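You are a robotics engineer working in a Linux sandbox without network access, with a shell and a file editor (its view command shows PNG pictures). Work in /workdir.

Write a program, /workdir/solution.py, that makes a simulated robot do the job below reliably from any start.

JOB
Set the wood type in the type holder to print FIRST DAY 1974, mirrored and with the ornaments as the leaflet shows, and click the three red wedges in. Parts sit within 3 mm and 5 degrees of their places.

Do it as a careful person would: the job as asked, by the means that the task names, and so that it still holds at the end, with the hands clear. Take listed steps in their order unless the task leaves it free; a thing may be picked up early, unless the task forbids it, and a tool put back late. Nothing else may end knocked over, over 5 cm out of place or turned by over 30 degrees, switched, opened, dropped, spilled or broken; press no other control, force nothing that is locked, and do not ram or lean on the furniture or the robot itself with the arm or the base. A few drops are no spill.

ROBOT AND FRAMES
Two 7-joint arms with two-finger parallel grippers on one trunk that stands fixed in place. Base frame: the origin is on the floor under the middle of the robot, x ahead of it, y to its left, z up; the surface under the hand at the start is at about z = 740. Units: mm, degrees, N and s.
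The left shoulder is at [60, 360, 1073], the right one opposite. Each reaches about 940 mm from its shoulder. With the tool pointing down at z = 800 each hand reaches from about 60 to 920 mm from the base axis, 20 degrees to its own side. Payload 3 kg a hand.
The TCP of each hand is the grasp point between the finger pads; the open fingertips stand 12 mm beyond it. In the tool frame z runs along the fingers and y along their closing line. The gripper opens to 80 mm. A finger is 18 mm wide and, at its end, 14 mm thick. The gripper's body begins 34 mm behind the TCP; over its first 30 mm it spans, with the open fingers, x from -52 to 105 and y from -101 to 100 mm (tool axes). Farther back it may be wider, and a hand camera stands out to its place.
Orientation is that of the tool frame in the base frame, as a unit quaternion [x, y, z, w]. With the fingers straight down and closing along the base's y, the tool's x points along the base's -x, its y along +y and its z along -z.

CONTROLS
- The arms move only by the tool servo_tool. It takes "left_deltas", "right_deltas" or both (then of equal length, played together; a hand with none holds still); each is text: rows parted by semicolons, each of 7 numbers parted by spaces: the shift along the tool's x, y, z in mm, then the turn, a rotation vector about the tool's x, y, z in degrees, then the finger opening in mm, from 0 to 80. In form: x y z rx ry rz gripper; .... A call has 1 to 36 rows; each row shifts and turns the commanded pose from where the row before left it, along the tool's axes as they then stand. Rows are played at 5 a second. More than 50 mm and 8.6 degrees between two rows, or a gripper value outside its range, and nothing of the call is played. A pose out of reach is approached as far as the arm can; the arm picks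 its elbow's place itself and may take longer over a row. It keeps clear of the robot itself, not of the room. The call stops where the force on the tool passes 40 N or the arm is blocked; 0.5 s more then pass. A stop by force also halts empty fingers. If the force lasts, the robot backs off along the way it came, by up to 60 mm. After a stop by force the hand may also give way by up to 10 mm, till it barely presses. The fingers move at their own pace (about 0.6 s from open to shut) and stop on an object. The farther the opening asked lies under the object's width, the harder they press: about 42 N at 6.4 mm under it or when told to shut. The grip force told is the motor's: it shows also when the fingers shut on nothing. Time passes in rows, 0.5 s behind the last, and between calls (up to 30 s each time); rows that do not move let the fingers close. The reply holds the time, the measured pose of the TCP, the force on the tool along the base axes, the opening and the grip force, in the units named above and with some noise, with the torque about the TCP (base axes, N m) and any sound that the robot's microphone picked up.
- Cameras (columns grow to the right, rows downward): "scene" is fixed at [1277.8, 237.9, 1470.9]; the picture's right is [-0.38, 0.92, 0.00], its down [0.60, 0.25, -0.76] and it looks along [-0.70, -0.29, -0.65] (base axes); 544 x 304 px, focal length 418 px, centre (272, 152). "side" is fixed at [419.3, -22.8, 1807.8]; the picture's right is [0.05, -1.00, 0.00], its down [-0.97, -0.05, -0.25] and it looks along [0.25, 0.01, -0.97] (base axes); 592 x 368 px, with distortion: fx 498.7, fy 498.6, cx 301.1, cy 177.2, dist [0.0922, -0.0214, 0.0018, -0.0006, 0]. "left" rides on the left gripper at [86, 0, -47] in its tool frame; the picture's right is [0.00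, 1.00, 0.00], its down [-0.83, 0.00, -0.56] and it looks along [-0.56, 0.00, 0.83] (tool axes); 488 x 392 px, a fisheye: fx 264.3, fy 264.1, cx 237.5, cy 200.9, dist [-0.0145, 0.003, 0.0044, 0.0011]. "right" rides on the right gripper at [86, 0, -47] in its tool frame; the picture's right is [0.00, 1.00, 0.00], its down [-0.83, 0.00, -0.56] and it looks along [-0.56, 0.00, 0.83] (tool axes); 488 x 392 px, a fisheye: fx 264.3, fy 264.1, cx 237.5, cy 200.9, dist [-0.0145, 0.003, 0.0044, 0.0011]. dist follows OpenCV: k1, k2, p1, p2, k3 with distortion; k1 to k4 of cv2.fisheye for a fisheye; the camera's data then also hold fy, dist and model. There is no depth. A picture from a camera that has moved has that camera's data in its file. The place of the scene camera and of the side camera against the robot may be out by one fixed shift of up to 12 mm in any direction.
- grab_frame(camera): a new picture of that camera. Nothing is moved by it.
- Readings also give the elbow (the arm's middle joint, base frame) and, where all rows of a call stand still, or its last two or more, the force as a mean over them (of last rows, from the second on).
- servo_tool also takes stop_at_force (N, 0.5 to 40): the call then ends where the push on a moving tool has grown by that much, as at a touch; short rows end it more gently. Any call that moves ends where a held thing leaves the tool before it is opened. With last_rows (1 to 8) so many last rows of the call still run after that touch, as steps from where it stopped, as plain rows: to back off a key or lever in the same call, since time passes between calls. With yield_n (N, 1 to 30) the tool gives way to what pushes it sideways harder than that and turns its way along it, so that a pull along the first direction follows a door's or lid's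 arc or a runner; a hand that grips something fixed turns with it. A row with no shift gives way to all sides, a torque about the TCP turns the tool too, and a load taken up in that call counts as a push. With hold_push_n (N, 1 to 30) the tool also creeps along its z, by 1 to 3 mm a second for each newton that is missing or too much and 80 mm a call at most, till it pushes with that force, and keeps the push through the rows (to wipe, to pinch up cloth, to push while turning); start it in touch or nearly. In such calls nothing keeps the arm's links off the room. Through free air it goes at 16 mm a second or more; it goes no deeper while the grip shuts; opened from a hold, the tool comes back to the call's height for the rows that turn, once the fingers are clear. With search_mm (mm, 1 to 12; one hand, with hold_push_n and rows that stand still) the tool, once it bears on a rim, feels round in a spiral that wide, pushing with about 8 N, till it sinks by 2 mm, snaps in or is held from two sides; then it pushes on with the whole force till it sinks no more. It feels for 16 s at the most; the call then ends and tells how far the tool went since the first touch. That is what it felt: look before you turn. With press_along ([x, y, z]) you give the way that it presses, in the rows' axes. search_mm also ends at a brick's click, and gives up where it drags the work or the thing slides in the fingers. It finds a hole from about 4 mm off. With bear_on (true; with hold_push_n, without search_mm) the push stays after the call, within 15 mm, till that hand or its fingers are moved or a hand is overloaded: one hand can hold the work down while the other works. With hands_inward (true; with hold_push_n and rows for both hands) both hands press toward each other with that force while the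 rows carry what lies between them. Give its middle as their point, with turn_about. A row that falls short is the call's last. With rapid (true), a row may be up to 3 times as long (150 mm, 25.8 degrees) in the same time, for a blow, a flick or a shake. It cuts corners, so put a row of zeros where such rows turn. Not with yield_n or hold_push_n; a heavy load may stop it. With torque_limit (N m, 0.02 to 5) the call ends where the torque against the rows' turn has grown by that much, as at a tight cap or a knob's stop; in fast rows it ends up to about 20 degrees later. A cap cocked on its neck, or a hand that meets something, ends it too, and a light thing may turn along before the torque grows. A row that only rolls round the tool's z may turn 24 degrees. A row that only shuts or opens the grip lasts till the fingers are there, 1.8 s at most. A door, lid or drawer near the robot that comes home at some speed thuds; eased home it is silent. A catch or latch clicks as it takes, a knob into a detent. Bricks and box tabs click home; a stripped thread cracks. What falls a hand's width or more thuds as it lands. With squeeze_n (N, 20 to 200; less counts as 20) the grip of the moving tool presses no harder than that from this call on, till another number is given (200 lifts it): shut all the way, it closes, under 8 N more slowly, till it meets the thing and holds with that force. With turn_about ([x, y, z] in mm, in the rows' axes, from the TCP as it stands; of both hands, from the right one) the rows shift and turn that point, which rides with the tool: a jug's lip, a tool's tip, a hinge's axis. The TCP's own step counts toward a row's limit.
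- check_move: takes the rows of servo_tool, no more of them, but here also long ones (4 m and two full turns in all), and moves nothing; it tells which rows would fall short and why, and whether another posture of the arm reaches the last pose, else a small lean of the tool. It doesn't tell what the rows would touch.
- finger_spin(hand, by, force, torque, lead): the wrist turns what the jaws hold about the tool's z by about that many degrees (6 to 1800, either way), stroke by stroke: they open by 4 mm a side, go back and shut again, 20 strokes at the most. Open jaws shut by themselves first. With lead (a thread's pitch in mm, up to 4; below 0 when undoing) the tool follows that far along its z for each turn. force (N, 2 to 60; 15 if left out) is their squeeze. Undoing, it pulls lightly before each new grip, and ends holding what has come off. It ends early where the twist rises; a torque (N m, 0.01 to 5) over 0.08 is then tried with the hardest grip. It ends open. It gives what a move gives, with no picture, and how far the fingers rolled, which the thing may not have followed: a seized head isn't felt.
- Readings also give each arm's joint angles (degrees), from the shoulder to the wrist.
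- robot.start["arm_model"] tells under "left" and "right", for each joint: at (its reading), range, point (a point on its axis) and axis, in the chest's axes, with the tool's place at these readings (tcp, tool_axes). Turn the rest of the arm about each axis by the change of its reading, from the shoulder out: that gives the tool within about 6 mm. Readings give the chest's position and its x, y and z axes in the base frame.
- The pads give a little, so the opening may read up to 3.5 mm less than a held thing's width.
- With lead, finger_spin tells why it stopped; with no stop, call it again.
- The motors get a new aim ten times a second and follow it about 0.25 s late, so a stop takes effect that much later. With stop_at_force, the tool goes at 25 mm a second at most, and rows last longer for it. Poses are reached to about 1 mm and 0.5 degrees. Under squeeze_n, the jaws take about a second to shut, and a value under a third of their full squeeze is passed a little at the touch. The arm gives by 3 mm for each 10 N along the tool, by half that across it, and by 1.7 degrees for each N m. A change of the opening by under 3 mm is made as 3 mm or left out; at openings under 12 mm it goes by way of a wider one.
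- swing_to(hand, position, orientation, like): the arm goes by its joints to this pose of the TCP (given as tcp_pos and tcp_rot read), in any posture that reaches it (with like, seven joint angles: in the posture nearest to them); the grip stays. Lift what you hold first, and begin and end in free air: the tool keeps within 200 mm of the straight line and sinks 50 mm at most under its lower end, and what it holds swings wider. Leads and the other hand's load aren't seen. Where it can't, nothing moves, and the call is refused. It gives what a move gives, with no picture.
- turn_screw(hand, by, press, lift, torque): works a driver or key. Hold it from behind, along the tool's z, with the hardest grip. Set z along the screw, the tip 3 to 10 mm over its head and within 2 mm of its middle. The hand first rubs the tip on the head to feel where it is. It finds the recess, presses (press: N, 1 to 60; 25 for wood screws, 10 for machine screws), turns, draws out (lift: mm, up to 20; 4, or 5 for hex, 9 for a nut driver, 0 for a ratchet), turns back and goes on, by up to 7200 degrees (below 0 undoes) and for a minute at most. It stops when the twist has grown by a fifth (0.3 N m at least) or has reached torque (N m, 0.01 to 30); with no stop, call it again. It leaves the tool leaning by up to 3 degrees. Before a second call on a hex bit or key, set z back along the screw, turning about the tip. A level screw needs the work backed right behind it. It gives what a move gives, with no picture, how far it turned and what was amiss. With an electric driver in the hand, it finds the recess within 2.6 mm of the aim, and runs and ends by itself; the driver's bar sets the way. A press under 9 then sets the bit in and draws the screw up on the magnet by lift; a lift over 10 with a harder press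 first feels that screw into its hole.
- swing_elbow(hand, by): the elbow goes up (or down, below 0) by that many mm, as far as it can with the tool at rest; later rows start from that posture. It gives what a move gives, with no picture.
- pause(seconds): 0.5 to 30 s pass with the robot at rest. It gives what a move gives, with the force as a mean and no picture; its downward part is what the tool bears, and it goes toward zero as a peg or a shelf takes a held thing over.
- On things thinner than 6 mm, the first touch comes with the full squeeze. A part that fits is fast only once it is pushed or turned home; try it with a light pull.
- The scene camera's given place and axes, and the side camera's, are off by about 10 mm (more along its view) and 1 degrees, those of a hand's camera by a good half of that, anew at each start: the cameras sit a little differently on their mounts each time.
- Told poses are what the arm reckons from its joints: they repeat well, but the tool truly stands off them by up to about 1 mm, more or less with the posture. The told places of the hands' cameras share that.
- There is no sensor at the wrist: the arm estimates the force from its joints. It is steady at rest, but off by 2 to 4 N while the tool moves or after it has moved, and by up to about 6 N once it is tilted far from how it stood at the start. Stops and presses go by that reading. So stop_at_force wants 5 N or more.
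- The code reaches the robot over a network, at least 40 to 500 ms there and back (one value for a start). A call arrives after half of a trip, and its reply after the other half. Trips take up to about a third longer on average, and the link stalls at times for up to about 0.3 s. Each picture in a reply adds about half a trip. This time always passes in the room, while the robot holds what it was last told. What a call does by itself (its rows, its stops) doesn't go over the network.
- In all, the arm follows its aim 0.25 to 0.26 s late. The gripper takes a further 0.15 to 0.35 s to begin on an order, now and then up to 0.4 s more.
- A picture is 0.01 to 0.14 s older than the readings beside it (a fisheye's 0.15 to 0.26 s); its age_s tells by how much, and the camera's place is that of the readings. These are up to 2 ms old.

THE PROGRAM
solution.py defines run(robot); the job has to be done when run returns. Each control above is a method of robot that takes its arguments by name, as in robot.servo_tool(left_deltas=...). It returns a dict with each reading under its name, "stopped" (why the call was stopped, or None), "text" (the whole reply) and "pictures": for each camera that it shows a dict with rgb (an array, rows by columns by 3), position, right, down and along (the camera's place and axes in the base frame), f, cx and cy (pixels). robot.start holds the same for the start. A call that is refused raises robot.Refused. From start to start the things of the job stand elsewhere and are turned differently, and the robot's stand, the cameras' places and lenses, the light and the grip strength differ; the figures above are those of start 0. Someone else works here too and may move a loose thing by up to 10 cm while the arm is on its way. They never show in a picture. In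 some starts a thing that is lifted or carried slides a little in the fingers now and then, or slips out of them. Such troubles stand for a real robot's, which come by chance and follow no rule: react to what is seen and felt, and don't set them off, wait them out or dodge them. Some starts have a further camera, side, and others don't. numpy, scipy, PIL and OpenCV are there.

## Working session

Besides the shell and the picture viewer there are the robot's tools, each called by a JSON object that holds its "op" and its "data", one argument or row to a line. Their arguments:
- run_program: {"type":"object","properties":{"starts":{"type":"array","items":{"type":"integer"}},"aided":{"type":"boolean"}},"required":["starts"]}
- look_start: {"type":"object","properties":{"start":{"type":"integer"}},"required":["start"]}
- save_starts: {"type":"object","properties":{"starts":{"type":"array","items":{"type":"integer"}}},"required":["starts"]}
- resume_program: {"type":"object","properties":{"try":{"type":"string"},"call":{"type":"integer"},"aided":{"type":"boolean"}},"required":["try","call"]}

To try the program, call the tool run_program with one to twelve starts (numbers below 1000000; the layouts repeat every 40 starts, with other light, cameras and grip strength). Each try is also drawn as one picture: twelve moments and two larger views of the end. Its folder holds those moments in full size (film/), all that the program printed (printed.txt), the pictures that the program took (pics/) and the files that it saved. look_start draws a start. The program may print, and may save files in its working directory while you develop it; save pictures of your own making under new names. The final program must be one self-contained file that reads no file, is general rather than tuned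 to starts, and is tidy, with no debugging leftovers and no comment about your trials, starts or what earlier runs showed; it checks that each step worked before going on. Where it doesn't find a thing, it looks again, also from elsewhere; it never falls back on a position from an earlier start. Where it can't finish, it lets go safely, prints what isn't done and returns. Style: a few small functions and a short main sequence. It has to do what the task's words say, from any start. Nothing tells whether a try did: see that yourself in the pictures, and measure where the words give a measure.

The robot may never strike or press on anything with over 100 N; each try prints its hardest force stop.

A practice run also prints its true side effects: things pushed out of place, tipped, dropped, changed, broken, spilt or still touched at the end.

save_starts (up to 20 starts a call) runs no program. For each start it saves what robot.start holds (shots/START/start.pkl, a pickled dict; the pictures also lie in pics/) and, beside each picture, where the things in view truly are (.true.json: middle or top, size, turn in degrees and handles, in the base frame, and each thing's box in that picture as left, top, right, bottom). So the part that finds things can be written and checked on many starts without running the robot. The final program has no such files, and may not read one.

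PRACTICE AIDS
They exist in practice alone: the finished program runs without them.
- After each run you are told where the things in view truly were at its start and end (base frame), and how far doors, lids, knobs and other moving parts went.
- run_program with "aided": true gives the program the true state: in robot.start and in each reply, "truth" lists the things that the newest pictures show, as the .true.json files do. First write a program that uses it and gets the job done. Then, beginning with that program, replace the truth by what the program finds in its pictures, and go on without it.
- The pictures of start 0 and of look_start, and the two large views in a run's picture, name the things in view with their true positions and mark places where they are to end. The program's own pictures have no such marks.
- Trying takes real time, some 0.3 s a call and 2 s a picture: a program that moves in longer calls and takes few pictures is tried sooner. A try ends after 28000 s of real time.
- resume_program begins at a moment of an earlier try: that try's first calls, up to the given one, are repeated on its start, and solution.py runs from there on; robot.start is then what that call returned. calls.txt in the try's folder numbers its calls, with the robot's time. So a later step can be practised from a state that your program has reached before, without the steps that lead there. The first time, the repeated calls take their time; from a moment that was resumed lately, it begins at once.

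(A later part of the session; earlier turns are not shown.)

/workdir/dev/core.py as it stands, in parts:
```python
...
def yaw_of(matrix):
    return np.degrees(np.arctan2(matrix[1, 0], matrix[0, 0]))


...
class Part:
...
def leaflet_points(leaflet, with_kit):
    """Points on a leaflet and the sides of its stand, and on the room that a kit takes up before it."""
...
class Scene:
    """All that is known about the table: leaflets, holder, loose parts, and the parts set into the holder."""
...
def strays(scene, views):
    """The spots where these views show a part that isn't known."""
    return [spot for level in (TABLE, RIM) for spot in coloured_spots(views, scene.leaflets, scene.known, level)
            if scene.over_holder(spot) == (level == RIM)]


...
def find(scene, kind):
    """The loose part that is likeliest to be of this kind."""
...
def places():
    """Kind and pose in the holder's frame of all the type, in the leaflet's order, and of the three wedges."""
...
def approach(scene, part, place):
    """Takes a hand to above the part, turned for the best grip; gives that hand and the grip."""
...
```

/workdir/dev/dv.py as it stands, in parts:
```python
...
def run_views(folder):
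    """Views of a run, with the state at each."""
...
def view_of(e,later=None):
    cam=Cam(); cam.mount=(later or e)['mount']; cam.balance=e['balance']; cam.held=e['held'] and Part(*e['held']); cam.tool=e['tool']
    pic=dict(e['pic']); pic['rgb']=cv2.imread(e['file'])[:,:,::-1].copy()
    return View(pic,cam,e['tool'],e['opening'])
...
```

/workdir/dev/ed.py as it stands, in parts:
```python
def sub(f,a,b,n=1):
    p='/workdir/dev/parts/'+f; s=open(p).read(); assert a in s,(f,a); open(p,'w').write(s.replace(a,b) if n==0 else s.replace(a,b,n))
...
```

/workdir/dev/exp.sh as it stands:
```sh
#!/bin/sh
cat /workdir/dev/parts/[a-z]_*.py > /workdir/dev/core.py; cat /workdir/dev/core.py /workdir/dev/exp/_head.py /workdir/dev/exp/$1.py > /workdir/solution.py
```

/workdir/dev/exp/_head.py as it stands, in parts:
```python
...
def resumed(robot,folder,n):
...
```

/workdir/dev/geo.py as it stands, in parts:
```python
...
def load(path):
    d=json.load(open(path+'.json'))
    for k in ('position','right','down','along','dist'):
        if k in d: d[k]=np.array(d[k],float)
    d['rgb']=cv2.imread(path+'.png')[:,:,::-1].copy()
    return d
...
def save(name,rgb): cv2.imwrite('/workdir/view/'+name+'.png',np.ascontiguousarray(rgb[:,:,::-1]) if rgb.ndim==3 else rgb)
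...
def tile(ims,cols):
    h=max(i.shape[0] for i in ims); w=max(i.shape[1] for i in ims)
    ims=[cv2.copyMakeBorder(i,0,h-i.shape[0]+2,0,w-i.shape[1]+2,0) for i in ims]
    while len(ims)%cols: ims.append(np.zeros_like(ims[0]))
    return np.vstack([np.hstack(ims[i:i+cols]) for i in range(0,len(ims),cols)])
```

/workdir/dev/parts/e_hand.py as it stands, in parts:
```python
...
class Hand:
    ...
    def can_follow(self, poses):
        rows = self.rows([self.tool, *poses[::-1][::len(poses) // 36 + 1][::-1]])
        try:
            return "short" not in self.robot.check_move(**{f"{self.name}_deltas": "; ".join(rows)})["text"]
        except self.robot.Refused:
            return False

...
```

View /workdir/runs/021_start33/film.png

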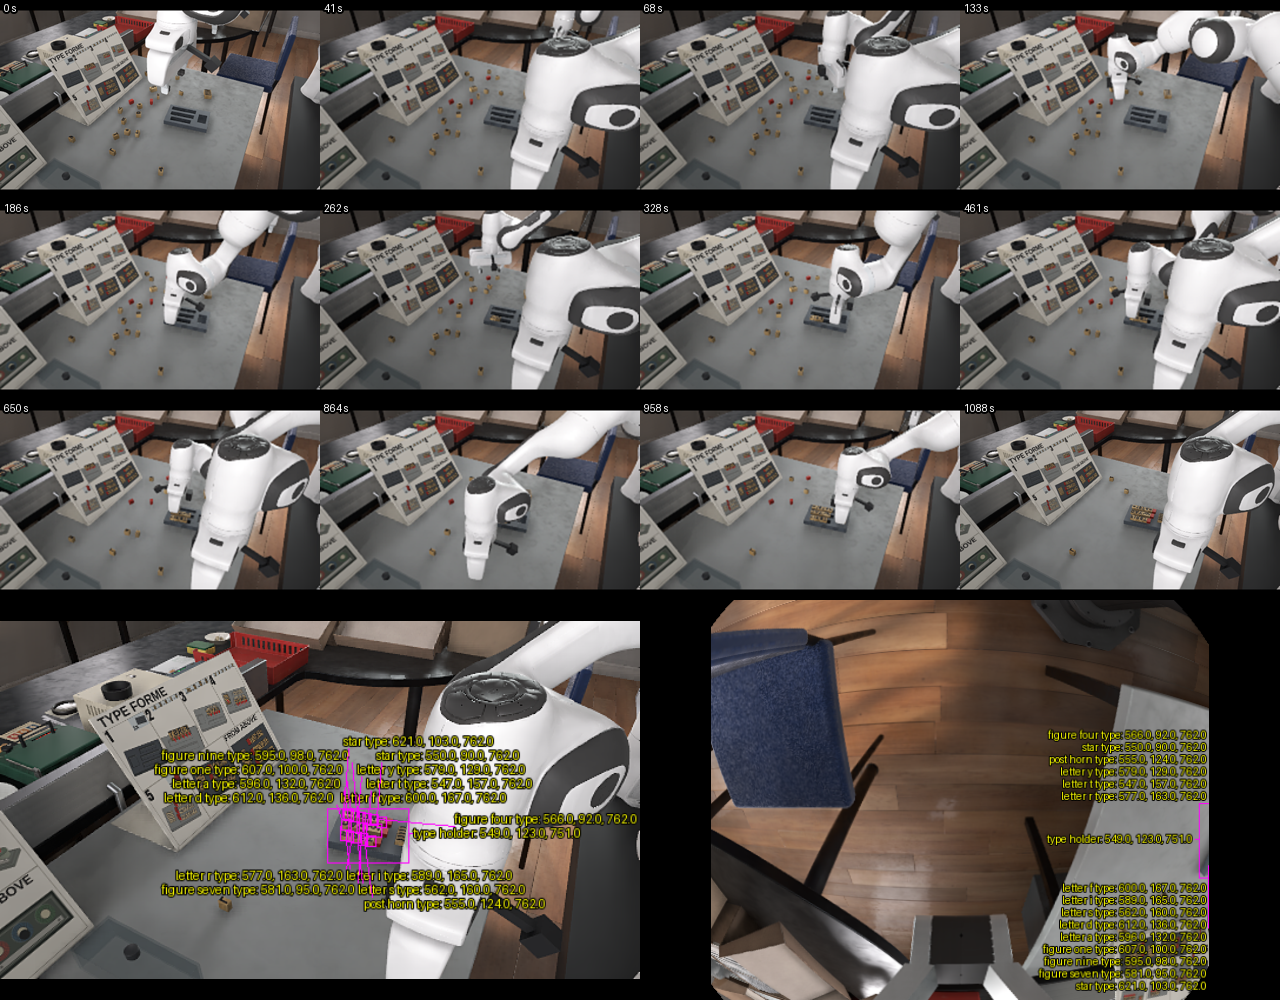

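```bash
cd /workdir/runs; grep -E "seat|SETBACK|RIM|left the|heard|closed at|free|put down|approach" 021_start33/debug.txt | cut -c1-200; echo; grep -E "seat|SETBACK|RIM|left the|heard|closed at|free|put down|approach" 021_start3/debug.txt | cut -c1-200 | head -90
```

```text
 161 approach F left Grip(heading=0, pitch=0, roll=0.0, depth=4.9, ahead=0.0, aside=0.0)
 213 closed at -0.00 holder z 761.83
 214 free 1.56
 220 seat F [-1.86  0.43 -0.  ] yaw 1.63 misfit 0.12
 220 approach I left Grip(heading=180, pitch=0, roll=0.0, depth=4.9, ahead=0.0, aside=0.0)
 259 closed at 0.37 holder z 761.62
 262 free 2.32
 268 seat I [-1.92  0.46 -0.  ] yaw -0.15 misfit 0.10
 268 approach R left Grip(heading=0, pitch=0, roll=0.0, depth=4.9, ahead=0.0, aside=0.0)
 304 closed at -0.06 holder z 761.83
 308 free 1.79
 313 seat R [-1.47  0.42  0.  ] yaw -0.75 misfit 0.18
 313 approach S right Grip(heading=0, pitch=0, roll=0.0, depth=4.9, ahead=0.0, aside=0.0)
 335   move r [606.73 168.58 810.  ] hd 10 err [  91.57 -183.08    0.9 ] w 0.0 F [0.7 0.3 0.1] t 241.00  ['stopped in row 8 (right hand): the held thing left the tool; the commanded pose is now the me
 335 SETBACK the S has slipped out of the fingers
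 373 approach S right Grip(heading=0, pitch=0, roll=0.0, depth=4.9, ahead=0.0, aside=0.0)
 421 closed at 0.39 holder z 761.72
 423 free 1.17
 428 seat S [ 0.2  -0.39 -0.  ] yaw 1.10 misfit 0.22
 428 approach T left Grip(heading=180, pitch=0, roll=0.0, depth=4.9, ahead=0.0, aside=0.0)
 471 closed at 2.19 holder z 761.98
 478 free 1.92
 484 seat T [ 0.51 -0.3   0.  ] yaw 0.83 misfit 0.07
 484 approach D left Grip(heading=180, pitch=0, roll=0.0, depth=4.9, ahead=0.0, aside=0.0)
 516 closed at 1.17 holder z 761.94
 519 free 1.49
 525 seat D [-0.8  -0.01  0.  ] yaw 0.13 misfit 0.12
 535 approach A right Grip(heading=np.float64(15.680569222455773), pitch=np.float64(-31.09134260469659), roll=np.float64(-0.9596273374412073), depth=np.float64(4.598622635270764), ahead=np.float64(3.1
 580 put down [580.   0. 740.] tilt 0.00 tool tilt 30.03
 590 approach A left Grip(heading=0, pitch=0, roll=0.0, depth=4.9, ahead=0.0, aside=0.0)
 591 approach A right Grip(heading=180, pitch=0, roll=0.0, depth=4.9, ahead=0.0, aside=0.0)
 632 closed at 0.70 holder z 762.01
 634 free 1.57
 641 seat A [-0.99 -0.31 -0.  ] yaw 0.23 misfit 0.08
 641 approach Y left Grip(heading=180, pitch=0, roll=0.0, depth=4.9, ahead=0.0, aside=0.0)
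 694 closed at 1.14 holder z 762.16
 697 free 1.66
 704 seat Y [-0.4  -0.25  0.  ] yaw 0.00 misfit 0.06
 704 approach horn right Grip(heading=0, pitch=8, roll=0.0, depth=4.9, ahead=0.0, aside=0.0)
 715 SETBACK the horn isn't as it was seen before
 749 approach horn left Grip(heading=0, pitch=0, roll=0.0, depth=4.9, ahead=0.0, aside=0.0)
 785 closed at 1.18 holder z 762.06
 787 free 1.20
 792 seat horn [ 0.54 -0.01 -0.  ] yaw 0.41 misfit 0.14
 792 approach star left Grip(heading=180, pitch=0, roll=0.0, depth=4.9, ahead=0.0, aside=0.0)
 815 closed at -0.20 holder z 761.84
 817 free 1.29
 822 seat star [-1.23  0.03  0.  ] yaw -0.03 misfit 0.07
 822 approach 1 right Grip(heading=180, pitch=0, roll=0.0, depth=4.9, ahead=0.0, aside=0.0)
 855 closed at 0.42 holder z 762.13
 857 free 1.45
 862 seat 1 [-0.38 -0.35  0.  ] yaw 0.02 misfit 0.09
 957 approach 9 left Grip(heading=90, pitch=-20, roll=0, depth=7.5, ahead=0, aside=0.0)
 961 approach 9 left Grip(heading=90, pitch=-20, roll=0, depth=5, ahead=0, aside=0.0)
 961 approach 9 left Grip(heading=270, pitch=18, roll=0, depth=7.5, ahead=-5, aside=0.0)
 979 put down [580.   0. 740.] tilt 0.00 tool tilt 18.00
 986 approach 9 right Grip(heading=0, pitch=0, roll=0.0, depth=4.9, ahead=0.0, aside=0.0)
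 986 approach 9 left Grip(heading=180, pitch=0, roll=0.0, depth=4.9, ahead=0.0, aside=0.0)
1011 closed at 2.09 holder z 761.78
1014 free 1.18
1019 seat 9 [ 0.64 -0.19  0.  ] yaw -0.18 misfit 0.13
1019 approach 7 left Grip(heading=0, pitch=0, roll=0.0, depth=4.9, ahead=0.0, aside=0.0)
1050 closed at 1.97 holder z 762.46
1055 free 2.11
1059 seat 7 [-0.37  0.33 -0.  ] yaw -1.19 misfit 0.13
1059 approach 4 left Grip(heading=0, pitch=0, roll=0.0, depth=4.9, ahead=0.0, aside=0.0)
1083 closed at 1.37 holder z 761.75
1085 free 1.38
1089 seat 4 [-0.58 -0.02 -0.  ] yaw -0.69 misfit 0.12
1089 approach star left Grip(heading=180, pitch=0, roll=0.0, depth=4.9, ahead=0.0, aside=0.0)
1113 closed at 2.47 holder z 762.02
1115 free 1.68
1119 seat star [ 0.99 -0.21 -0.  ] yaw -1.14 misfit 0.12
1120 approach waves right Grip(heading=0, pitch=0, roll=0.0, depth=4.9, ahead=0.0, aside=0.0)
1120 approach waves left Grip(heading=180, pitch=0, roll=0.0, depth=4.9, ahead=0.0, aside=0.0)
1152 seat waves [-0.88  0.09 -0.  ] yaw 0.74 misfit 0.12
1152 approach wedge left Grip(heading=0, pitch=0, roll=0.0, depth=4.9, ahead=0.0, aside=0.0)
1176 seat wedge [ 0.22  0.05 -0.  ] yaw -0.47 misfit 0.05
1183   move l [526.8  153.2  765.14] hd 11 err [ 0.2  -0.2  18.36] w 0.0 F [-1.5  0.2  0.5] t 999.60 {'stop_at_force': 25} ['heard: snap', "stopped in row 19 (left hand): the force on the tool changed
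1184 approach wedge right Grip(heading=0, pitch=0, roll=0.0, depth=4.9, ahead=0.0, aside=0.0)
1211 seat wedge [ 0.13 -0.07 -0.  ] yaw 0.94 misfit 0.04
1218   move r [526.2  119.5  764.89] hd 10 err [-0.1   0.4  18.51] w 0.0 F [-0.2 -0.4  0.1] t 1041.20 {'stop_at_force': 25} ['heard: snap', "stopped in row 21 (right hand): the force on the tool chang
1218 approach wedge left Grip(heading=0, pitch=0, roll=0.0, depth=4.9, ahead=0.0, aside=0.0)
1243 seat wedge [0.31 0.09 0.  ] yaw -2.24 misfit 0.05
1250   move l [529.4   86.   765.57] hd 11 err [-0.5  -0.4  18.03] w 0.0 F [ 0.  -0.3  0.2] t 1081.40 {'stop_at_force': 25} ['heard: snap', "stopped in row 21 (left hand): the force on the tool change

 145 approach F right Grip(heading=90, pitch=0, roll=0, depth=7.5, ahead=0, aside=0.0)
 168 approach F left Grip(heading=90, pitch=0, roll=0, depth=7.5, ahead=0, aside=0.0)
 188 put down [520. 120. 740.] tilt 0.00 tool tilt 0.00
 196 approach F left Grip(heading=0, pitch=0, roll=0.0, depth=4.9, ahead=0.0, aside=0.0)
 227 closed at -0.69 holder z 761.30
 228 free 1.60
 233 seat F [-1.79  0.33 -0.  ] yaw 0.05 misfit 0.07
 255 approach I left Grip(heading=np.float64(107.2514463208627), pitch=np.float64(-22.0685828787192), roll=np.float64(-0.023032417509011305), depth=np.float64(5.012021888359428), ahead=np.float64(0.02
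 304 put down [520. 120. 740.] tilt 0.00 tool tilt 20.27
 314 approach I left Grip(heading=180, pitch=0, roll=0.0, depth=4.9, ahead=0.0, aside=0.0)
 347 closed at 0.65 holder z 761.63
 350 free 2.00
 356 seat I [-1.5   0.13 -0.  ] yaw -0.05 misfit 0.09
 356 approach R left Grip(heading=270, pitch=10, roll=0, depth=7.5, ahead=0, aside=0.0)
 379 put down [520. 120. 740.] tilt 0.00 tool tilt 10.00
 389 approach R left Grip(heading=0, pitch=0, roll=0.0, depth=4.9, ahead=0.0, aside=0.0)
 423 closed at 1.32 holder z 761.51
 427 free 2.30
 432 seat R [-0.56  0.45 -0.  ] yaw -0.22 misfit 0.13
 432 approach S left Grip(heading=180, pitch=0, roll=0.0, depth=4.9, ahead=0.0, aside=0.0)
 462 closed at 1.35 holder z 761.69
 465 free 1.20
 470 seat S [0.09 0.05 0.  ] yaw 0.09 misfit 0.13
 470 approach T left Grip(heading=0, pitch=0, roll=0.0, depth=4.9, ahead=0.0, aside=0.0)
 505 closed at 2.37 holder z 761.92
 508 free 1.40
 512 seat T [ 1.24 -0.23 -0.  ] yaw -0.37 misfit 0.14
 512 approach D right Grip(heading=90, pitch=0, roll=0, depth=7.5, ahead=0, aside=0.0)
 534 put down [520. 120. 740.] tilt 0.00 tool tilt 0.00
 542 approach D left Grip(heading=0, pitch=0, roll=0.0, depth=4.9, ahead=0.0, aside=0.0)
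 543 approach D left Grip(heading=0, pitch=8, roll=0.0, depth=4.9, ahead=0.0, aside=0.0)
 544 approach D left Grip(heading=0, pitch=-8, roll=0.0, depth=4.9, ahead=0.0, aside=0.0)
 544 approach D right Grip(heading=180, pitch=8, roll=0.0, depth=4.9, ahead=0.0, aside=0.0)
 573 closed at 0.58 holder z 761.87
 575 free 1.30
 580 seat D [-0.01  0.05  0.  ] yaw -0.19 misfit 0.10
 580 approach A left Grip(heading=270, pitch=-10, roll=0, depth=7.5, ahead=0, aside=0.0)
 581 approach A left Grip(heading=90, pitch=10, roll=0, depth=7.5, ahead=0, aside=0.0)
 582 approach A left Grip(heading=270, pitch=-10, roll=0, depth=5, ahead=0, aside=0.0)
 583 approach A left Grip(heading=90, pitch=10, roll=0, depth=5, ahead=0, aside=0.0)
 583 approach A left Grip(heading=270, pitch=-20, roll=0, depth=7.5, ahead=0, aside=0.0)
 584 approach A left Grip(heading=270, pitch=-20, roll=0, depth=5, ahead=0, aside=0.0)
 585 approach A right Grip(heading=270, pitch=-20, roll=0, depth=7.5, ahead=0, aside=0.0)
 585 approach A right Grip(heading=270, pitch=-20, roll=0, depth=5, ahead=0, aside=0.0)
 585 approach A right Grip(heading=180, pitch=23, roll=0, depth=7.5, ahead=-5, aside=0.0)
 590 SETBACK the A isn't as it was seen before
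 813 approach A left Grip(heading=270, pitch=-10, roll=0, depth=7.5, ahead=0, aside=0.0)
 829 approach A left Grip(heading=90, pitch=10, roll=0, depth=7.5, ahead=0, aside=0.0)
 830 approach A left Grip(heading=270, pitch=-10, roll=0, depth=5, ahead=0, aside=0.0)
 831 approach A left Grip(heading=90, pitch=10, roll=0, depth=5, ahead=0, aside=0.0)
 832 approach A left Grip(heading=270, pitch=-20, roll=0, depth=7.5, ahead=0, aside=0.0)
 832 approach A left Grip(heading=270, pitch=-20, roll=0, depth=5, ahead=0, aside=0.0)
 833 approach A right Grip(heading=270, pitch=-20, roll=0, depth=7.5, ahead=0, aside=0.0)
 834 approach A right Grip(heading=270, pitch=-20, roll=0, depth=5, ahead=0, aside=0.0)
 834 approach A right Grip(heading=180, pitch=23, roll=0, depth=7.5, ahead=-5, aside=0.0)
 839 SETBACK the A isn't as it was seen before
 964 approach A left Grip(heading=270, pitch=-10, roll=0, depth=7.5, ahead=0, aside=0.0)
 977 approach A left Grip(heading=90, pitch=10, roll=0, depth=7.5, ahead=0, aside=0.0)
 978 approach A left Grip(heading=270, pitch=-10, roll=0, depth=5, ahead=0, aside=0.0)
 979 approach A left Grip(heading=90, pitch=10, roll=0, depth=5, ahead=0, aside=0.0)
 979 approach A left Grip(heading=270, pitch=-20, roll=0, depth=7.5, ahead=0, aside=0.0)
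 980 approach A left Grip(heading=270, pitch=-20, roll=0, depth=5, ahead=0, aside=0.0)
 980 approach A right Grip(heading=270, pitch=-20, roll=0, depth=7.5, ahead=0, aside=0.0)
 980 approach A right Grip(heading=270, pitch=-20, roll=0, depth=5, ahead=0, aside=0.0)
 981 approach A right Grip(heading=180, pitch=23, roll=0, depth=7.5, ahead=-5, aside=0.0)
 986 SETBACK the A isn't as it was seen before
1110 approach A left Grip(heading=270, pitch=-10, roll=0, depth=7.5, ahead=0, aside=0.0)
1126 approach A left Grip(heading=90, pitch=10, roll=0, depth=7.5, ahead=0, aside=0.0)
1127 approach A left Grip(heading=270, pitch=-10, roll=0, depth=5, ahead=0, aside=0.0)
1127 approach A left Grip(heading=90, pitch=10, roll=0, depth=5, ahead=0, aside=0.0)
1128 approach A left Grip(heading=270, pitch=-20, roll=0, depth=7.5, ahead=0, aside=0.0)
1129 approach A left Grip(heading=270, pitch=-20, roll=0, depth=5, ahead=0, aside=0.0)
1129 approach A right Grip(heading=270, pitch=-20, roll=0, depth=7.5, ahead=0, aside=0.0)
1130 approach A right Grip(heading=270, pitch=-20, roll=0, depth=5, ahead=0, aside=0.0)
1130 approach A right Grip(heading=180, pitch=23, roll=0, depth=7.5, ahead=-5, aside=0.0)
1135 SETBACK the A isn't as it was seen before
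1267 approach A left Grip(heading=270, pitch=-10, roll=0, depth=7.5, ahead=0, aside=0.0)
1281 approach A left Grip(heading=90, pitch=10, roll=0, depth=7.5, ahead=0, aside=0.0)
1282 approach A left Grip(heading=270, pitch=-10, roll=0, depth=5, ahead=0, aside=0.0)
1282 approach A left Grip(heading=90, pitch=10, roll=0, depth=5, ahead=0, aside=0.0)
1283 approach A left Grip(heading=270, pitch=-20, roll=0, depth=7.5, ahead=0, aside=0.0)
1283 approach A left Grip(heading=270, pitch=-20, roll=0, depth=5, ahead=0, aside=0.0)
1284 approach A right Grip(heading=270, pitch=-20, roll=0, depth=7.5, ahead=0, aside=0.0)
1284 approach A right Grip(heading=270, pitch=-20, roll=0, depth=5, ahead=0, aside=0.0)
1284 approach A right Grip(heading=180, pitch=23, roll=0, depth=7.5, ahead=-5, aside=0.0)
1289 SETBACK the A isn't as it was seen before
1412 approach A left Grip(heading=270, pitch=-10, roll=0, depth=7.5, ahead=0, aside=0.0)
1426 approach A left Grip(heading=90, pitch=10, roll=0, depth=7.5, ahead=0, aside=0.0)
1426 approach A left Grip(heading=270, pitch=-10, roll=0, depth=5, ahead=0, aside=0.0)
1427 approach A left Grip(heading=90, pitch=10, roll=0, depth=5, ahead=0, aside=0.0)
```

```bash
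cd /workdir/runs && sed -n '/seat D/,$p' 021_start3/debug.txt | head -90 | cut -c1-220; grep -n "check_move" 021_start3/calls.txt | sed -n 12,24p | cut -c1-400
```

```text
 580 seat D [-0.01  0.05  0.  ] yaw -0.19 misfit 0.10
 580 approach A left Grip(heading=270, pitch=-10, roll=0, depth=7.5, ahead=0, aside=0.0)
 581 approach A left Grip(heading=90, pitch=10, roll=0, depth=7.5, ahead=0, aside=0.0)
 582 approach A left Grip(heading=270, pitch=-10, roll=0, depth=5, ahead=0, aside=0.0)
 583 approach A left Grip(heading=90, pitch=10, roll=0, depth=5, ahead=0, aside=0.0)
 583 approach A left Grip(heading=270, pitch=-20, roll=0, depth=7.5, ahead=0, aside=0.0)
 584 approach A left Grip(heading=270, pitch=-20, roll=0, depth=5, ahead=0, aside=0.0)
 585 approach A right Grip(heading=270, pitch=-20, roll=0, depth=7.5, ahead=0, aside=0.0)
 585 approach A right Grip(heading=270, pitch=-20, roll=0, depth=5, ahead=0, aside=0.0)
 585 approach A right Grip(heading=180, pitch=23, roll=0, depth=7.5, ahead=-5, aside=0.0)
 587   move r [792.31  -7.89 810.  ] hd 76 err [ 0.59 -0.71 -0.6 ] w 29.7 F [ 2.9 -0.8 -0.5] t 408.10  
 588 view 57 right elbow [377.0, -301.0, 1123.0]
 590 note 1 [798.22  17.97 750.2 ] yaw 78.9 up 1.00 misfit 0.07
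 590 SETBACK the A isn't as it was seen before
 595   move r [ 350. -500.  980.] hd -0 err [-1.6 -0.3 -3.4] w 29.7 F [ 0.8  0.1 -0.7] t 413.90  
 598   move l [706.51  92.25 910.  ] hd -22 err [-0.61 -0.55  1.3 ] w 79.9 F [ 1.9  0.8 -0.8] t 417.50  
 600 view 58 left elbow [293.0, 262.0, 1279.8]
 603   move l [736.1  101.58 910.  ] hd -122 err [ 0.6   0.02 -0.6 ] w 79.9 F [1.3 1.4 1.8] t 421.10  
 605 view 59 left elbow [325.2, 297.9, 1253.0]
 605 holder [725.52 140.53 762.26] yaw -89.89 tilt [-0.01  0.03] share 0.98
 608   move l [752.7   73.12 830.  ] hd -22 err [-0.3  -0.02  0.3 ] w 79.9 F [3.1 1.4 1.8] t 425.40  
 610 view 60 left elbow [337.0, 238.1, 1196.1]
 613   move l [709.23  59.41 830.  ] hd -122 err [-0.13 -0.21  0.6 ] w 79.9 F [ 3.7  1.1 -1.5] t 429.10  
 614 view 61 left elbow [335.9, 277.9, 1226.0]
 619   move l [741.2 109.6 830. ] hd 58 err [-0.1  0.3  0.2] w 79.9 F [0.9 1.8 1.2] t 434.70  
 621 view 62 left elbow [316.9, 219.0, 1216.8]
 634 examined A [724.91  78.41 760.3 ] yaw 83.3 up 0.00 misfit 0.29
 634 leaning A [725.01  78.05 759.1 ] yaw 81.5 up -0.02 misfit 9.00
 634 note A [724.91  78.41 760.3 ] yaw 83.3 up 0.00 misfit 0.29
 646   move l [790.1  87.1 830. ] hd -20 err [-0.4  0.1  0.4] w 79.9 F [1.7 0.8 1.4] t 450.90  
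 647 view 63 left elbow [355.1, 244.9, 1153.9]
 651   move l [785.7   60.68 830.  ] hd -120 err [-0.1   0.32 -0.1 ] w 79.9 F [ 3.2  1.  -0.9] t 454.60  
 652 view 64 left elbow [362.1, 257.1, 1142.1]
 654   move l [790.56  86.93 830.  ] hd -200 err [ 0.54 -0.33  0.2 ] w 79.9 F [2.3 1.3 0.4] t 457.90  
 655 view 65 left elbow [371.0, 289.1, 1143.0]
 660   move l [806.75 149.75 830.  ] hd -16 err [-0.05  0.25  0.  ] w 79.9 F [3.2 0.5 1. ] t 463.80  
 661 view 66 left elbow [359.9, 264.1, 1159.1]
 664   move l [804.4  122.48 830.  ] hd -116 err [-0.4   0.22  0.  ] w 79.9 F [2.9 3.  0.7] t 467.50  
 665 view 67 left elbow [367.0, 280.9, 1150.3]
 670   move l [819.21 173.85 830.  ] hd 64 err [ 0.39 -0.55  0.2 ] w 79.9 F [ 3.2  2.4 -0.8] t 473.20  
 671 view 68 left elbow [362.1, 259.1, 1144.9]
 674   move l [792.44  78.02 830.  ] hd -21 err [0.66 0.28 0.4 ] w 79.9 F [1.1 2.  1.9] t 476.50  
 675 view 69 left elbow [357.0, 243.1, 1142.1]
 678   move l [778.58  55.53 830.  ] hd -121 err [-0.28 -0.03  0.8 ] w 79.9 F [1.4 2.5 0.4] t 480.10  
 679 view 70 left elbow [359.0, 255.1, 1150.9]
 682   move l [783.58  81.43 830.  ] hd -201 err [ 0.02 -0.23 -0.6 ] w 79.9 F [1.5 1.  1.9] t 483.20  
 683 view 71 left elbow [369.1, 288.1, 1151.1]
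 687   move l [593.9  176.03 830.  ] hd -19 err [-0.4   0.07 -1.5 ] w 79.9 F [2.2 1.8 1.4] t 488.90  
 688 view 72 left elbow [252.0, 275.0, 1323.0]
 690   move l [551.34 159.7  830.  ] hd -119 err [-0.44  0.1  -0.6 ] w 79.9 F [1.7 1.3 0.6] t 492.60  
 692 view 73 left elbow [246.1, 314.1, 1337.0]
 696   move l [580.2  211.74 830.  ] hd 61 err [ 0.9   0.36 -0.5 ] w 79.9 F [2.3 0.9 0.8] t 498.20  
 697 view 74 left elbow [235.9, 259.8, 1330.0]
 705 examined Y [564.96 186.02 750.2 ] yaw -40.2 up 1.00 misfit 0.07
 705 leaning Y [565.11 185.98 749.95] yaw -40.1 up 1.00 misfit 0.07
 705 note Y [564.96 186.02 750.2 ] yaw -40.2 up 1.00 misfit 0.07
 713   move l [827.39 225.74 830.  ] hd -10 err [-0.59  0.46  0.5 ] w 79.9 F [2.5 0.  0.2] t 509.10  
 714 view 75 left elbow [368.8, 294.0, 1156.1]
 716   move l [817.57 198.1  830.  ] hd -110 err [ 0.73 -0.2   0.6 ] w 79.9 F [2.2 0.5 1.2] t 512.80  
 717 view 76 left elbow [371.8, 312.9, 1157.9]
 721   move l [817.91 256.02 830.  ] hd 70 err [-0.51 -0.52  0.9 ] w 79.9 F [ 2.1  1.2 -0.7] t 518.50  
 722 view 77 left elbow [360.0, 277.1, 1171.9]
 729 examined 4 [837.52 223.33 750.2 ] yaw 66.1 up 1.00 misfit 0.10
 729 leaning 4 [837.59 223.23 750.23] yaw 66.1 up 1.00 misfit 0.10
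 729 note 4 [837.52 223.33 750.2 ] yaw 66.1 up 1.00 misfit 0.10
 737   move l [510. 410. 910.] hd -0 err [ 0.1 -0.5  0.2] w 79.9 F [ 1.6  1.1 -0.2] t 528.80  
 738 view 78 left elbow [141.2, 369.0, 1389.1]
 739   move l [655. 410. 910.] hd 0 err [-0.5  0.3  0.6] w 79.9 F [ 2.6  1.9 -0.5] t 530.70  
 740 view 79 left elbow [248.3, 339.9, 1339.1]
 742   move l [800. 410. 910.] hd -0 err [ 0.5  0.4 -0.2] w 79.9 F [ 2.3  1.  -0.2] t 532.50  
 743 view 80 left elbow [342.9, 345.0, 1236.1]
 744   move l [800. 250. 910.] hd -0 err [-0.1  0.2  0.6] w 79.9 F [ 3.4  2.4 -0.3] t 534.40  
 745 view 81 left elbow [338.2, 291.2, 1231.0]
 747   move l [655. 250. 910.] hd -0 err [0.2 0.1 0. ] w 79.9 F [ 3.   0.5 -0.1] t 536.30  
 748 view 82 left elbow [243.1, 295.1, 1336.0]
 750   move l [510. 250. 910.] hd -0 err [-0.5  0.6  0.3] w 79.9 F [2.5 1.  1.1] t 538.10  
 751 view 83 left elbow [147.0, 336.9, 1387.0]
 752   move l [510.  90. 910.] hd 0 err [ 0.1 -0.8  0.7] w 79.9 F [1.8 1.4 1. ] t 540.00  
 753 view 84 left elbow [173.1, 282.9, 1370.0]
 755   move l [655.  90. 910.] hd 0 err [-0.2  0.8 -0.1] w 79.9 F [ 1.9 -0.3 -1.7] t 541.80  
 755 view 85 left elbow [253.9, 246.9, 1310.2]
 757   move l [790.61  93.43 910.  ] hd -0 err [ 0.49 -1.13  0.4 ] w 79.9 F [ 0.9 -0.2 -1.1] t 543.70  
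 758 view 86 left elbow [341.0, 240.8, 1188.0]
 760   move l [350. 500. 980.] hd 0 err [ 1.   1.9 -0.7] w 79.9 F [ 1.8  1.2 -0.1] t 547.30  
 762   move r [ 510. -350.  910.] hd 0 err [ 0.7  0.5 -0.9] w 79.9 F [ 1.8  0.2 -0.3] t 549.50  
 763 view 87 right elbow [141.1, -357.0, 1388.9]
 764   move r [ 655. -350.  910.] hd 0 err [ 0.  -0.6 -0.2] w 79.9 F [ 2.5 -0.4 -0.2] t 551.40  
 765 view 88 right elbow [246.0, -427.8, 1332.0]
 767   move r [ 800. -350.  910.] hd -0 err [-0.3 -0.1  0.6] w 79.9 F [1.4 0.3 0. ] t 553.20  
 768 view 89 right elbow [340.1, -418.0, 1229.9]
169:169 292.6 s check_move
188:188 321.3 s check_move
209:209 353.5 s check_move
217:217 368.9 s check_move
224:224 379.3 s check_move
225:225 379.4 s check_move
226:226 379.4 s check_move
227:227 379.5 s check_move
244:244 406.0 s check_move
245:245 406.0 s check_move
246:246 406.1 s check_move
247:247 406.1 s check_move
248:248 406.2 s check_move
```

```bash
cd /workdir/runs && sed -n '/seat 1 /,/put down/p' 021_start33/debug.txt | cut -c1-200 | head -120
```

```text
 862 seat 1 [-0.38 -0.35  0.  ] yaw 0.02 misfit 0.09
 865   move r [ 350. -500.  980.] hd -0 err [2.2 0.  2.7] w 23.6 F [-0.5 -0.2 -0.9] t 665.00  
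 867   move l [580.97 106.94 910.  ] hd -26 err [-0.37  0.36 -1.7 ] w 80.0 F [-0.3 -0.4 -1.9] t 668.30  
 868 view 78 left elbow [137.9, 120.0, 1280.0]
 871   move l [611.07 114.49 910.  ] hd -126 err [ 0.53  0.41 -0.3 ] w 80.0 F [-1.   0.1 -1.6] t 672.40  
 872 view 79 left elbow [184.1, 169.0, 1307.1]
 872 holder [549.74 123.29 761.97] yaw 10.50 tilt [-0.02  0.02] share 0.88
 875   move l [625.95  85.09 830.  ] hd -26 err [-0.15  0.21  0.2 ] w 80.0 F [-0.3  0.4 -0.5] t 677.20  
 877 view 80 left elbow [191.0, 98.0, 1217.0]
 880   move l [581.74  73.99 830.  ] hd -126 err [0.06 0.41 0.  ] w 80.0 F [-1.1 -0.2 -0.5] t 681.50  
 881 view 81 left elbow [185.0, 135.0, 1274.0]
 885   move l [616.64 122.19 830.  ] hd 54 err [ 0.06 -0.09 -0.4 ] w 80.0 F [-1.1 -0.6 -1.8] t 687.60  
 887 view 82 left elbow [173.9, 80.0, 1197.0]
 901 examined 9 [619.4  100.57 760.3 ] yaw -77.8 up 0.00 misfit 0.28
 901 leaning 9 [619.33 102.02 760.13] yaw -74.1 up -0.08 misfit 0.28
 901 note 9 [619.4  100.57 760.3 ] yaw -77.8 up 0.00 misfit 0.28
 910   move l [350. 500. 980.] hd 0 err [0.7 0.4 1.3] w 80.0 F [-0.1 -1.5 -1.9] t 705.40  
 913   move r [741.64   3.92 830.  ] hd 28 err [-1.54  1.88  0.3 ] w 80.0 F [-0.9 -0.2 -0.1] t 709.50  
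 914 view 83 right elbow [348.0, -236.0, 1164.0]
 916   move r [697.04  13.32 830.  ] hd 128 err [ 0.86 -0.32  0.7 ] w 80.0 F [ 0.6 -0.6 -1.2] t 713.70  
 917 view 84 right elbow [351.1, -271.1, 1192.0]
 920   move r [733.75 -33.51 830.  ] hd -52 err [-0.55  0.11  0.1 ] w 80.0 F [ 0.  -0.2 -0.9] t 719.90  
 921 view 85 right elbow [331.1, -226.8, 1198.0]
 932 examined E [715.02  -9.93 750.2 ] yaw -88.7 up 1.00 misfit 0.11
 932 leaning E [715.04 -10.   750.24] yaw -88.6 up 1.00 misfit 0.11
 932 note E [715.02  -9.93 750.2 ] yaw -88.7 up 1.00 misfit 0.11
 939   move r [ 350. -500.  980.] hd -0 err [-1.6  1.1 -0.8] w 80.0 F [ 1.3  0.1 -0.2] t 735.10  
 941   move l [839.95 436.87 830.  ] hd 6 err [ 0.15  0.43 -1.9 ] w 80.0 F [ 0.  -1.7 -0.8] t 738.70  
 942 view 86 left elbow [381.9, 323.9, 1111.0]
 944   move l [837.78 408.99 830.  ] hd -94 err [ 0.02  0.51 -0.4 ] w 80.0 F [-0.7  0.3  0.3] t 742.80  
 945 view 87 left elbow [378.0, 302.0, 1117.8]
 948   move l [832.75 463.49 830.  ] hd 86 err [-0.15  0.11 -0.7 ] w 80.0 F [-0.9  0.  -1.3] t 749.00  
 949 view 88 left elbow [381.9, 313.1, 1094.9]
 957 examined 9 [888.64 441.82 750.2 ] yaw 93.1 up 1.00 misfit 0.09
 957 leaning 9 [888.55 441.78 750.31] yaw 92.9 up 1.00 misfit 0.09
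 957 note 9 [888.64 441.82 750.2 ] yaw 93.1 up 1.00 misfit 0.09
 957 approach 9 left Grip(heading=90, pitch=-20, roll=0, depth=7.5, ahead=0, aside=0.0)
 961 approach 9 left Grip(heading=90, pitch=-20, roll=0, depth=5, ahead=0, aside=0.0)
 961 approach 9 left Grip(heading=270, pitch=18, roll=0, depth=7.5, ahead=-5, aside=0.0)
 963   move l [865.12 440.54 810.  ] hd 3 err [ 0.28 -0.44  0.1 ] w 22.6 F [-1.   0.7 -1.1] t 761.50  
 964 view 89 left elbow [374.1, 277.0, 1104.0]
 966 note 9 [889.05 442.07 750.2 ] yaw 94.1 up 1.00 misfit 0.07
 968   move l [875.28 441.08 780.01] hd 4 err [-0.88  0.12  0.09] w 22.6 F [-1.1  2.  -0.6] t 766.00  
 969   move l [879.6  441.57 764.07] hd 4 err [ 0.1  -0.27  0.23] w 22.6 F [-1.3  0.4 -1. ] t 767.80 {'stop_at_force': 8} 
 970   move l [879.7 441.3 764.3] hd 4 err [ 0.  -0.1  0. ] w 13.3 F [-1.4  0.8 -0.9] t 769.50  
 972   move l [865.03 440.07 810.  ] hd 4 err [ 0.07  0.23 -0.4 ] w 13.3 F [-0.4  0.8 -1.8] t 771.20  
 977   move l [556.8    4.09 810.  ] hd -10 err [-1.4   1.21  1.6 ] w 13.3 F [ 0.5  1.1 -1.6] t 776.60  
 978 view 90 left elbow [107.1, 73.9, 1224.0]
 979 hold 9 change [-1.37  0.18  0.  ] [-0.  0.  0.] misfit 0.13
 979 hold 9 change [-0.23  0.32 -0.79] [-0.    1.62  0.  ] misfit 0.13
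 979 put down [580.   0. 740.] tilt 0.00 tool tilt 18.00
```

```bash
cd /workdir/dev && cat > t50.py <<'E'
from dv import *
L=run_views('/workdir/runs/021_start3')
print([ (l[:2,3],yaw_of(l)) for l in L[57]['leaflets']])
ims=[np.asarray(view_of(L[n]).picture['rgb']) for n in (57,58,59,63)]
save('a',tile(ims,2))
E
python3 t50.py; grep -n "def save" -A8 geo.py; grep -n "def tile" -A8 geo.py; sed -n 244,254p /workdir/runs/021_start3/calls.txt | cut -c1-200; ls /workdir/runs/021_start3
```

```text
[(array([887.13, 139.49]), np.float64(0.26170615070372216)), (array([887.95, 767.98]), np.float64(-0.4439571909639313))]
50:def save(name,rgb): cv2.imwrite('/workdir/view/'+name+'.png',np.ascontiguousarray(rgb[:,:,::-1]) if rgb.ndim==3 else rgb)
51-def corr(p,m):
52-    q=dict(p); A=axes(p); q['position']=p['position']+A@m[:3]; B=A@Rot.from_rotvec(np.radians(m[3:])).as_matrix()
53-    q['right'],q['down'],q['along']=B.T; return q
54-def tile(ims,cols):
55-    h=max(i.shape[0] for i in ims); w=max(i.shape[1] for i in ims)
56-    ims=[cv2.copyMakeBorder(i,0,h-i.shape[0]+2,0,w-i.shape[1]+2,0) for i in ims]
57-    while len(ims)%cols: ims.append(np.zeros_like(ims[0]))
58-    return np.vstack([np.hstack(ims[i:i+cols]) for i in range(0,len(ims),cols)])
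54:def tile(ims,cols):
55-    h=max(i.shape[0] for i in ims); w=max(i.shape[1] for i in ims)
56-    ims=[cv2.copyMakeBorder(i,0,h-i.shape[0]+2,0,w-i.shape[1]+2,0) for i in ims]
57-    while len(ims)%cols: ims.append(np.zeros_like(ims[0]))
58-    return np.vstack([np.hstack(ims[i:i+cols]) for i in range(0,len(ims),cols)])
244 406.0 s check_move
245 406.0 s check_move
246 406.1 s check_move
247 406.1 s check_move
248 406.2 s check_move
249 406.3 s check_move
250 406.3 s check_move
251 406.4 s check_move
252 406.4 s check_move
253 408.1 s servo_tool
254 408.1 s grab_frame
calls.txt
debug.txt
film
film.png
pics
printed.txt
solution.py
views.pkl
```

View /workdir/view/a.png

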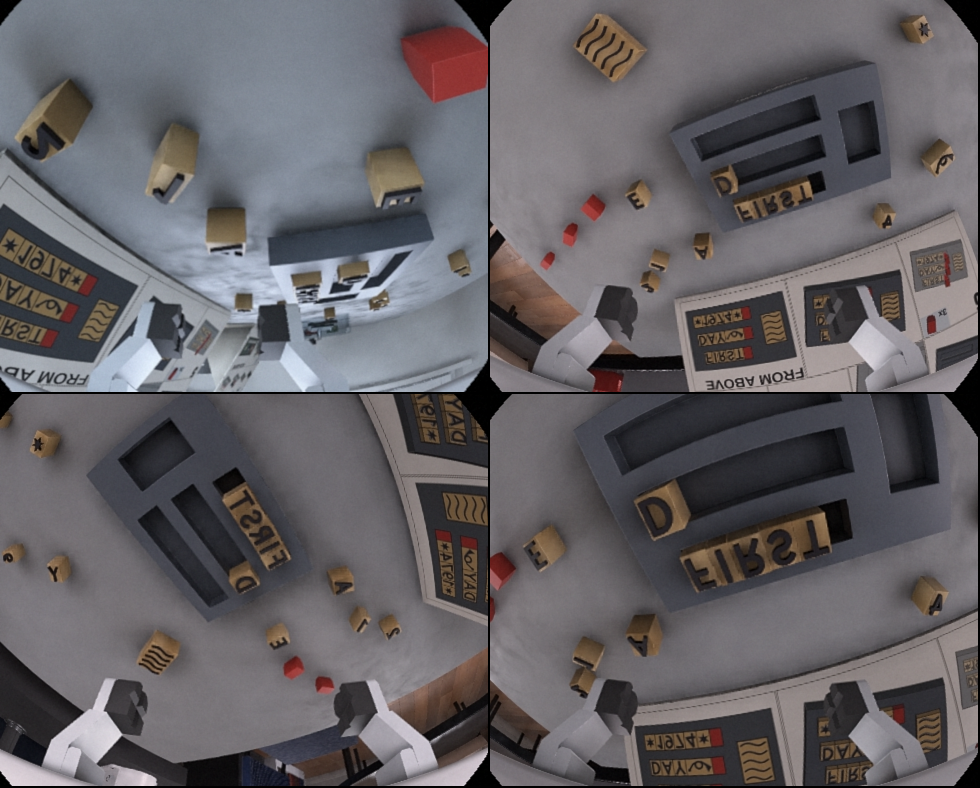

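```bash
cd /workdir/dev && cat >> dv.py <<'E'
class Rb:
    start=pickle.load(open('/workdir/shots/0/start.pkl','rb'))
def scene_at(e):
    sc=Scene(Rb); sc.holder=e['holder']; sc.leaflets=e['leaflets']; sc.area=e['area']
    sc.fixtures=np.vstack([leaflet_points(l,i>0) for i,l in enumerate(sc.leaflets)])
    sc.loose=[Part(*p) for p in e['loose']]; sc.set=[Part(*p) for p in e['set']]
    return sc
E
cat > t50.py <<'E'
from dv import *
L=run_views('/workdir/runs/021_start3')
sc=scene_at(L[59])
for n in (58,59):
    v=view_of(L[n]); print(n,strays(sc,[v]))
print([(p.kind,p.middle) for p in sc.loose])
print(json.dumps(Rb.start['arm_model'],default=lambda x:np.asarray(x).tolist())[:2500])
E
python3 t50.py
```

```text
58 [array([884.,  52., 753.]), array([808.,  28., 753.]), array([884., 128., 753.]), array([886., -42., 753.]), array([886., -12., 753.])]
59 [array([886.,  42., 753.])]
[('wedge', array([ 753.88, -215.82,  750.2 ])), ('wedge', array([708.22, -68.65, 750.2 ])), ('wedge', array([ 728.94, -129.6 ,  750.2 ])), ('star', array([649.16, 285.47, 750.2 ])), ('waves', array([582.51,  36.77, 750.2 ])), ('horn', array([785.51, 300.16, 750.2 ])), ('star', array([627.23, 396.59, 750.2 ])), ('4', array([837.49, 223.98, 750.2 ])), ('1', array([803.33, -39.92, 750.2 ])), ('7', array([620.83, 356.05, 750.2 ])), ('L', array([714.9, 420.8, 750.2])), ('Y', array([565.77, 185.72, 750.2 ])), ('2', array([835.26, -75.7 , 750.2 ])), ('9', array([521.53, 242.02, 750.2 ])), ('E', array([715.64, -10.51, 750.2 ])), ('1', array([798.22,  17.97, 750.2 ]))]
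{"left": {"at": [10.39, -9.68, 5.61, 135.98, 1.22, 53.54, 15.16], "range": [[-164.0, 164.0], [-99.0, 99.0], [-164.0, 164.0], [6.0, 174.0], [-164.0, 164.0], [-33.0, 179.0], [-209.0, 119.0]], "point": [[60.0, 360.0, 0.0], [60.0, 360.0, 0.0], [7.7, 369.6, 311.5], [85.9, 347.1, 325.3], [431.1, 251.3, 164.2], [431.1, 251.3, 164.2], [516.2, 228.1, 57.4]], "axis": [[0.0, 0.0, -1.0], [0.1804, 0.9836, 0.0], [0.1654, -0.0303, -0.9858], [0.2743, 0.9615, 0.0164], [-0.7772, 0.2116, 0.5926], [0.2622, 0.965, -0.0007], [-0.0018, 0.0012, 1.0]], "slides": [false, false, false, false, false, false, false], "tcp": [516.4, 228.0, -42.6], "tool_axes": [[-1.0, 0.0007, -0.0018], [0.0007, 1.0, -0.0012], [0.0018, -0.0012, -1.0]]}, "right": {"at": [13.06, -14.89, 9.54, 134.68, 2.81, 60.05, 20.83], "range": [[-164.0, 164.0], [-99.0, 99.0], [-164.0, 164.0], [6.0, 174.0], [-164.0, 164.0], [-33.0, 179.0], [-209.0, 119.0]], "point": [[60.0, -360.0, 0.0], [60.0, -360.0, 0.0], [-19.1, -378.3, 305.4], [54.4, -347.3, 326.3], [402.2, -210.2, 205.9], [402.2, -210.2, 205.9], [484.5, -178.9, 98.9]], "axis": [[0.0, 0.0, 1.0], [-0.2259, 0.9741, 0.0], [-0.2504, -0.0581, 0.9664], [-0.3789, 0.9245, -0.0426], [0.8095, 0.3088, -0.4993], [-0.3564, 0.9343, -0.0001], [-0.0001, -0.0001, -1.0]], "slides": [false, false, false, false, false, false, false], "tcp": [484.4, -178.9, -1.1], "tool_axes": [[-1.0, -0.001, 0.0001], [-0.001, 1.0, -0.0001], [-0.0001, -0.0001, -1.0]]}}
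```

```bash
cd /workdir/dev && cat ed.py && python3 - <<'E'
from ed import *
sub('e_hand.py','''            return "short" not in self.robot.check_move(**{f"{self.name}_deltas": "; ".join(rows)})["text"]
''','''            verdict = self.robot.check_move(**{f"{self.name}_deltas": "; ".join(rows)})["text"]
            LOG.say("check", len(rows), verdict) if "short" in verdict else None  # DEBUG
            return "short" not in verdict
''')
E
cat > exp/e7.py <<'E'

def run(robot):
    scene=resumed(robot,'021_start3',56)
    scene.set.append(places()[5])
    LOG.say(scene.hands[0].tool, robot.start['left_joint angles'])
    part=find(scene,'A')
    try:
        hand,grip=approach(scene,part,places()[6])
    except Setback as s: LOG.say(s)
E
sh exp.sh e7
```

```text
def sub(f,a,b,n=1):
    p='/workdir/dev/parts/'+f; s=open(p).read(); assert a in s,(f,a); open(p,'w').write(s.replace(a,b) if n==0 else s.replace(a,b,n))
def between(f,a,b,new):
    p='/workdir/dev/parts/'+f; s=open(p).read(); i=s.index(a); j=s.index(b,i+1) if b else len(s); open(p,'w').write(s[:i]+new+s[j:])
```

{"op": "resume_program", "data": {
  "try": "021_start3",
  "call": 243
}}

```text
start 3: the program ran to its end; ended at 408 s after 10 calls; force stops 0; side effects: none; picture: runs/022_start3/film.png
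truly, at the start (base frame, mm): type holder middle [725.0, 140.0, 751.0], turned -90.0 degrees; letter f type middle [641.0, 35.0, 752.0], turned -77.0 degrees; letter i type middle [854.0, 59.0, 752.0], turned -138.0 degrees; letter r type middle [851.0, 344.0, 752.0], turned 64.0 degrees; letter s type middle [624.0, -54.0, 752.0], turned 138.0 degrees; letter t type middle [614.0, 151.0, 752.0], turned -142.0 degrees; letter d type middle [669.0, -66.0, 752.0], turned -75.0 degrees; letter a type middle [799.0, 21.0, 752.0], turned -104.0 degrees; letter y type middle [565.0, 186.0, 752.0], turned -40.0 degrees; post horn type middle [786.0, 299.0, 752.0], turned -62.0 degrees; star type middle [628.0, 396.0, 752.0], turned -101.0 degrees; figure one type middle [803.0, -39.0, 752.0], turned -47.0 degrees; figure nine type middle [521.0, 242.0, 752.0], turned -122.0 degrees; figure seven type middle [621.0, 355.0, 752.0], turned 11.0 degrees; figure four type middle [838.0, 223.0, 752.0], turned 67.0 degrees; star type middle [649.0, 285.0, 752.0], turned -70.0 degrees
truly, at the end (base frame, mm): type holder middle [725.0, 140.0, 751.0], turned -90.0 degrees; letter f type middle [758.0, 83.0, 762.0], turned -90.0 degrees; letter i type middle [759.0, 94.0, 762.0], turned -90.0 degrees; letter r type middle [759.0, 107.0, 762.0], turned -90.0 degrees; letter s type middle [758.0, 122.0, 762.0], turned 90.0 degrees; letter t type middle [759.0, 137.0, 762.0], turned -90.0 degrees; letter d type middle [725.0, 77.0, 762.0], turned -90.0 degrees; letter a type middle [799.0, 21.0, 752.0], turned -104.0 degrees; letter y type middle [565.0, 186.0, 752.0], turned -40.0 degrees; post horn type middle [786.0, 299.0, 752.0], turned -62.0 degrees; star type middle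 [628.0, 396.0, 752.0], turned -101.0 degrees; figure one type middle [803.0, -39.0, 752.0], turned -47.0 degrees; figure nine type middle [521.0, 242.0, 752.0], turned -122.0 degrees; figure seven type middle [621.0, 355.0, 752.0], turned 11.0 degrees; figure four type middle [838.0, 223.0, 752.0], turned 67.0 degrees; star type middle [649.0, 285.0, 752.0], turned -70.0 degrees
```

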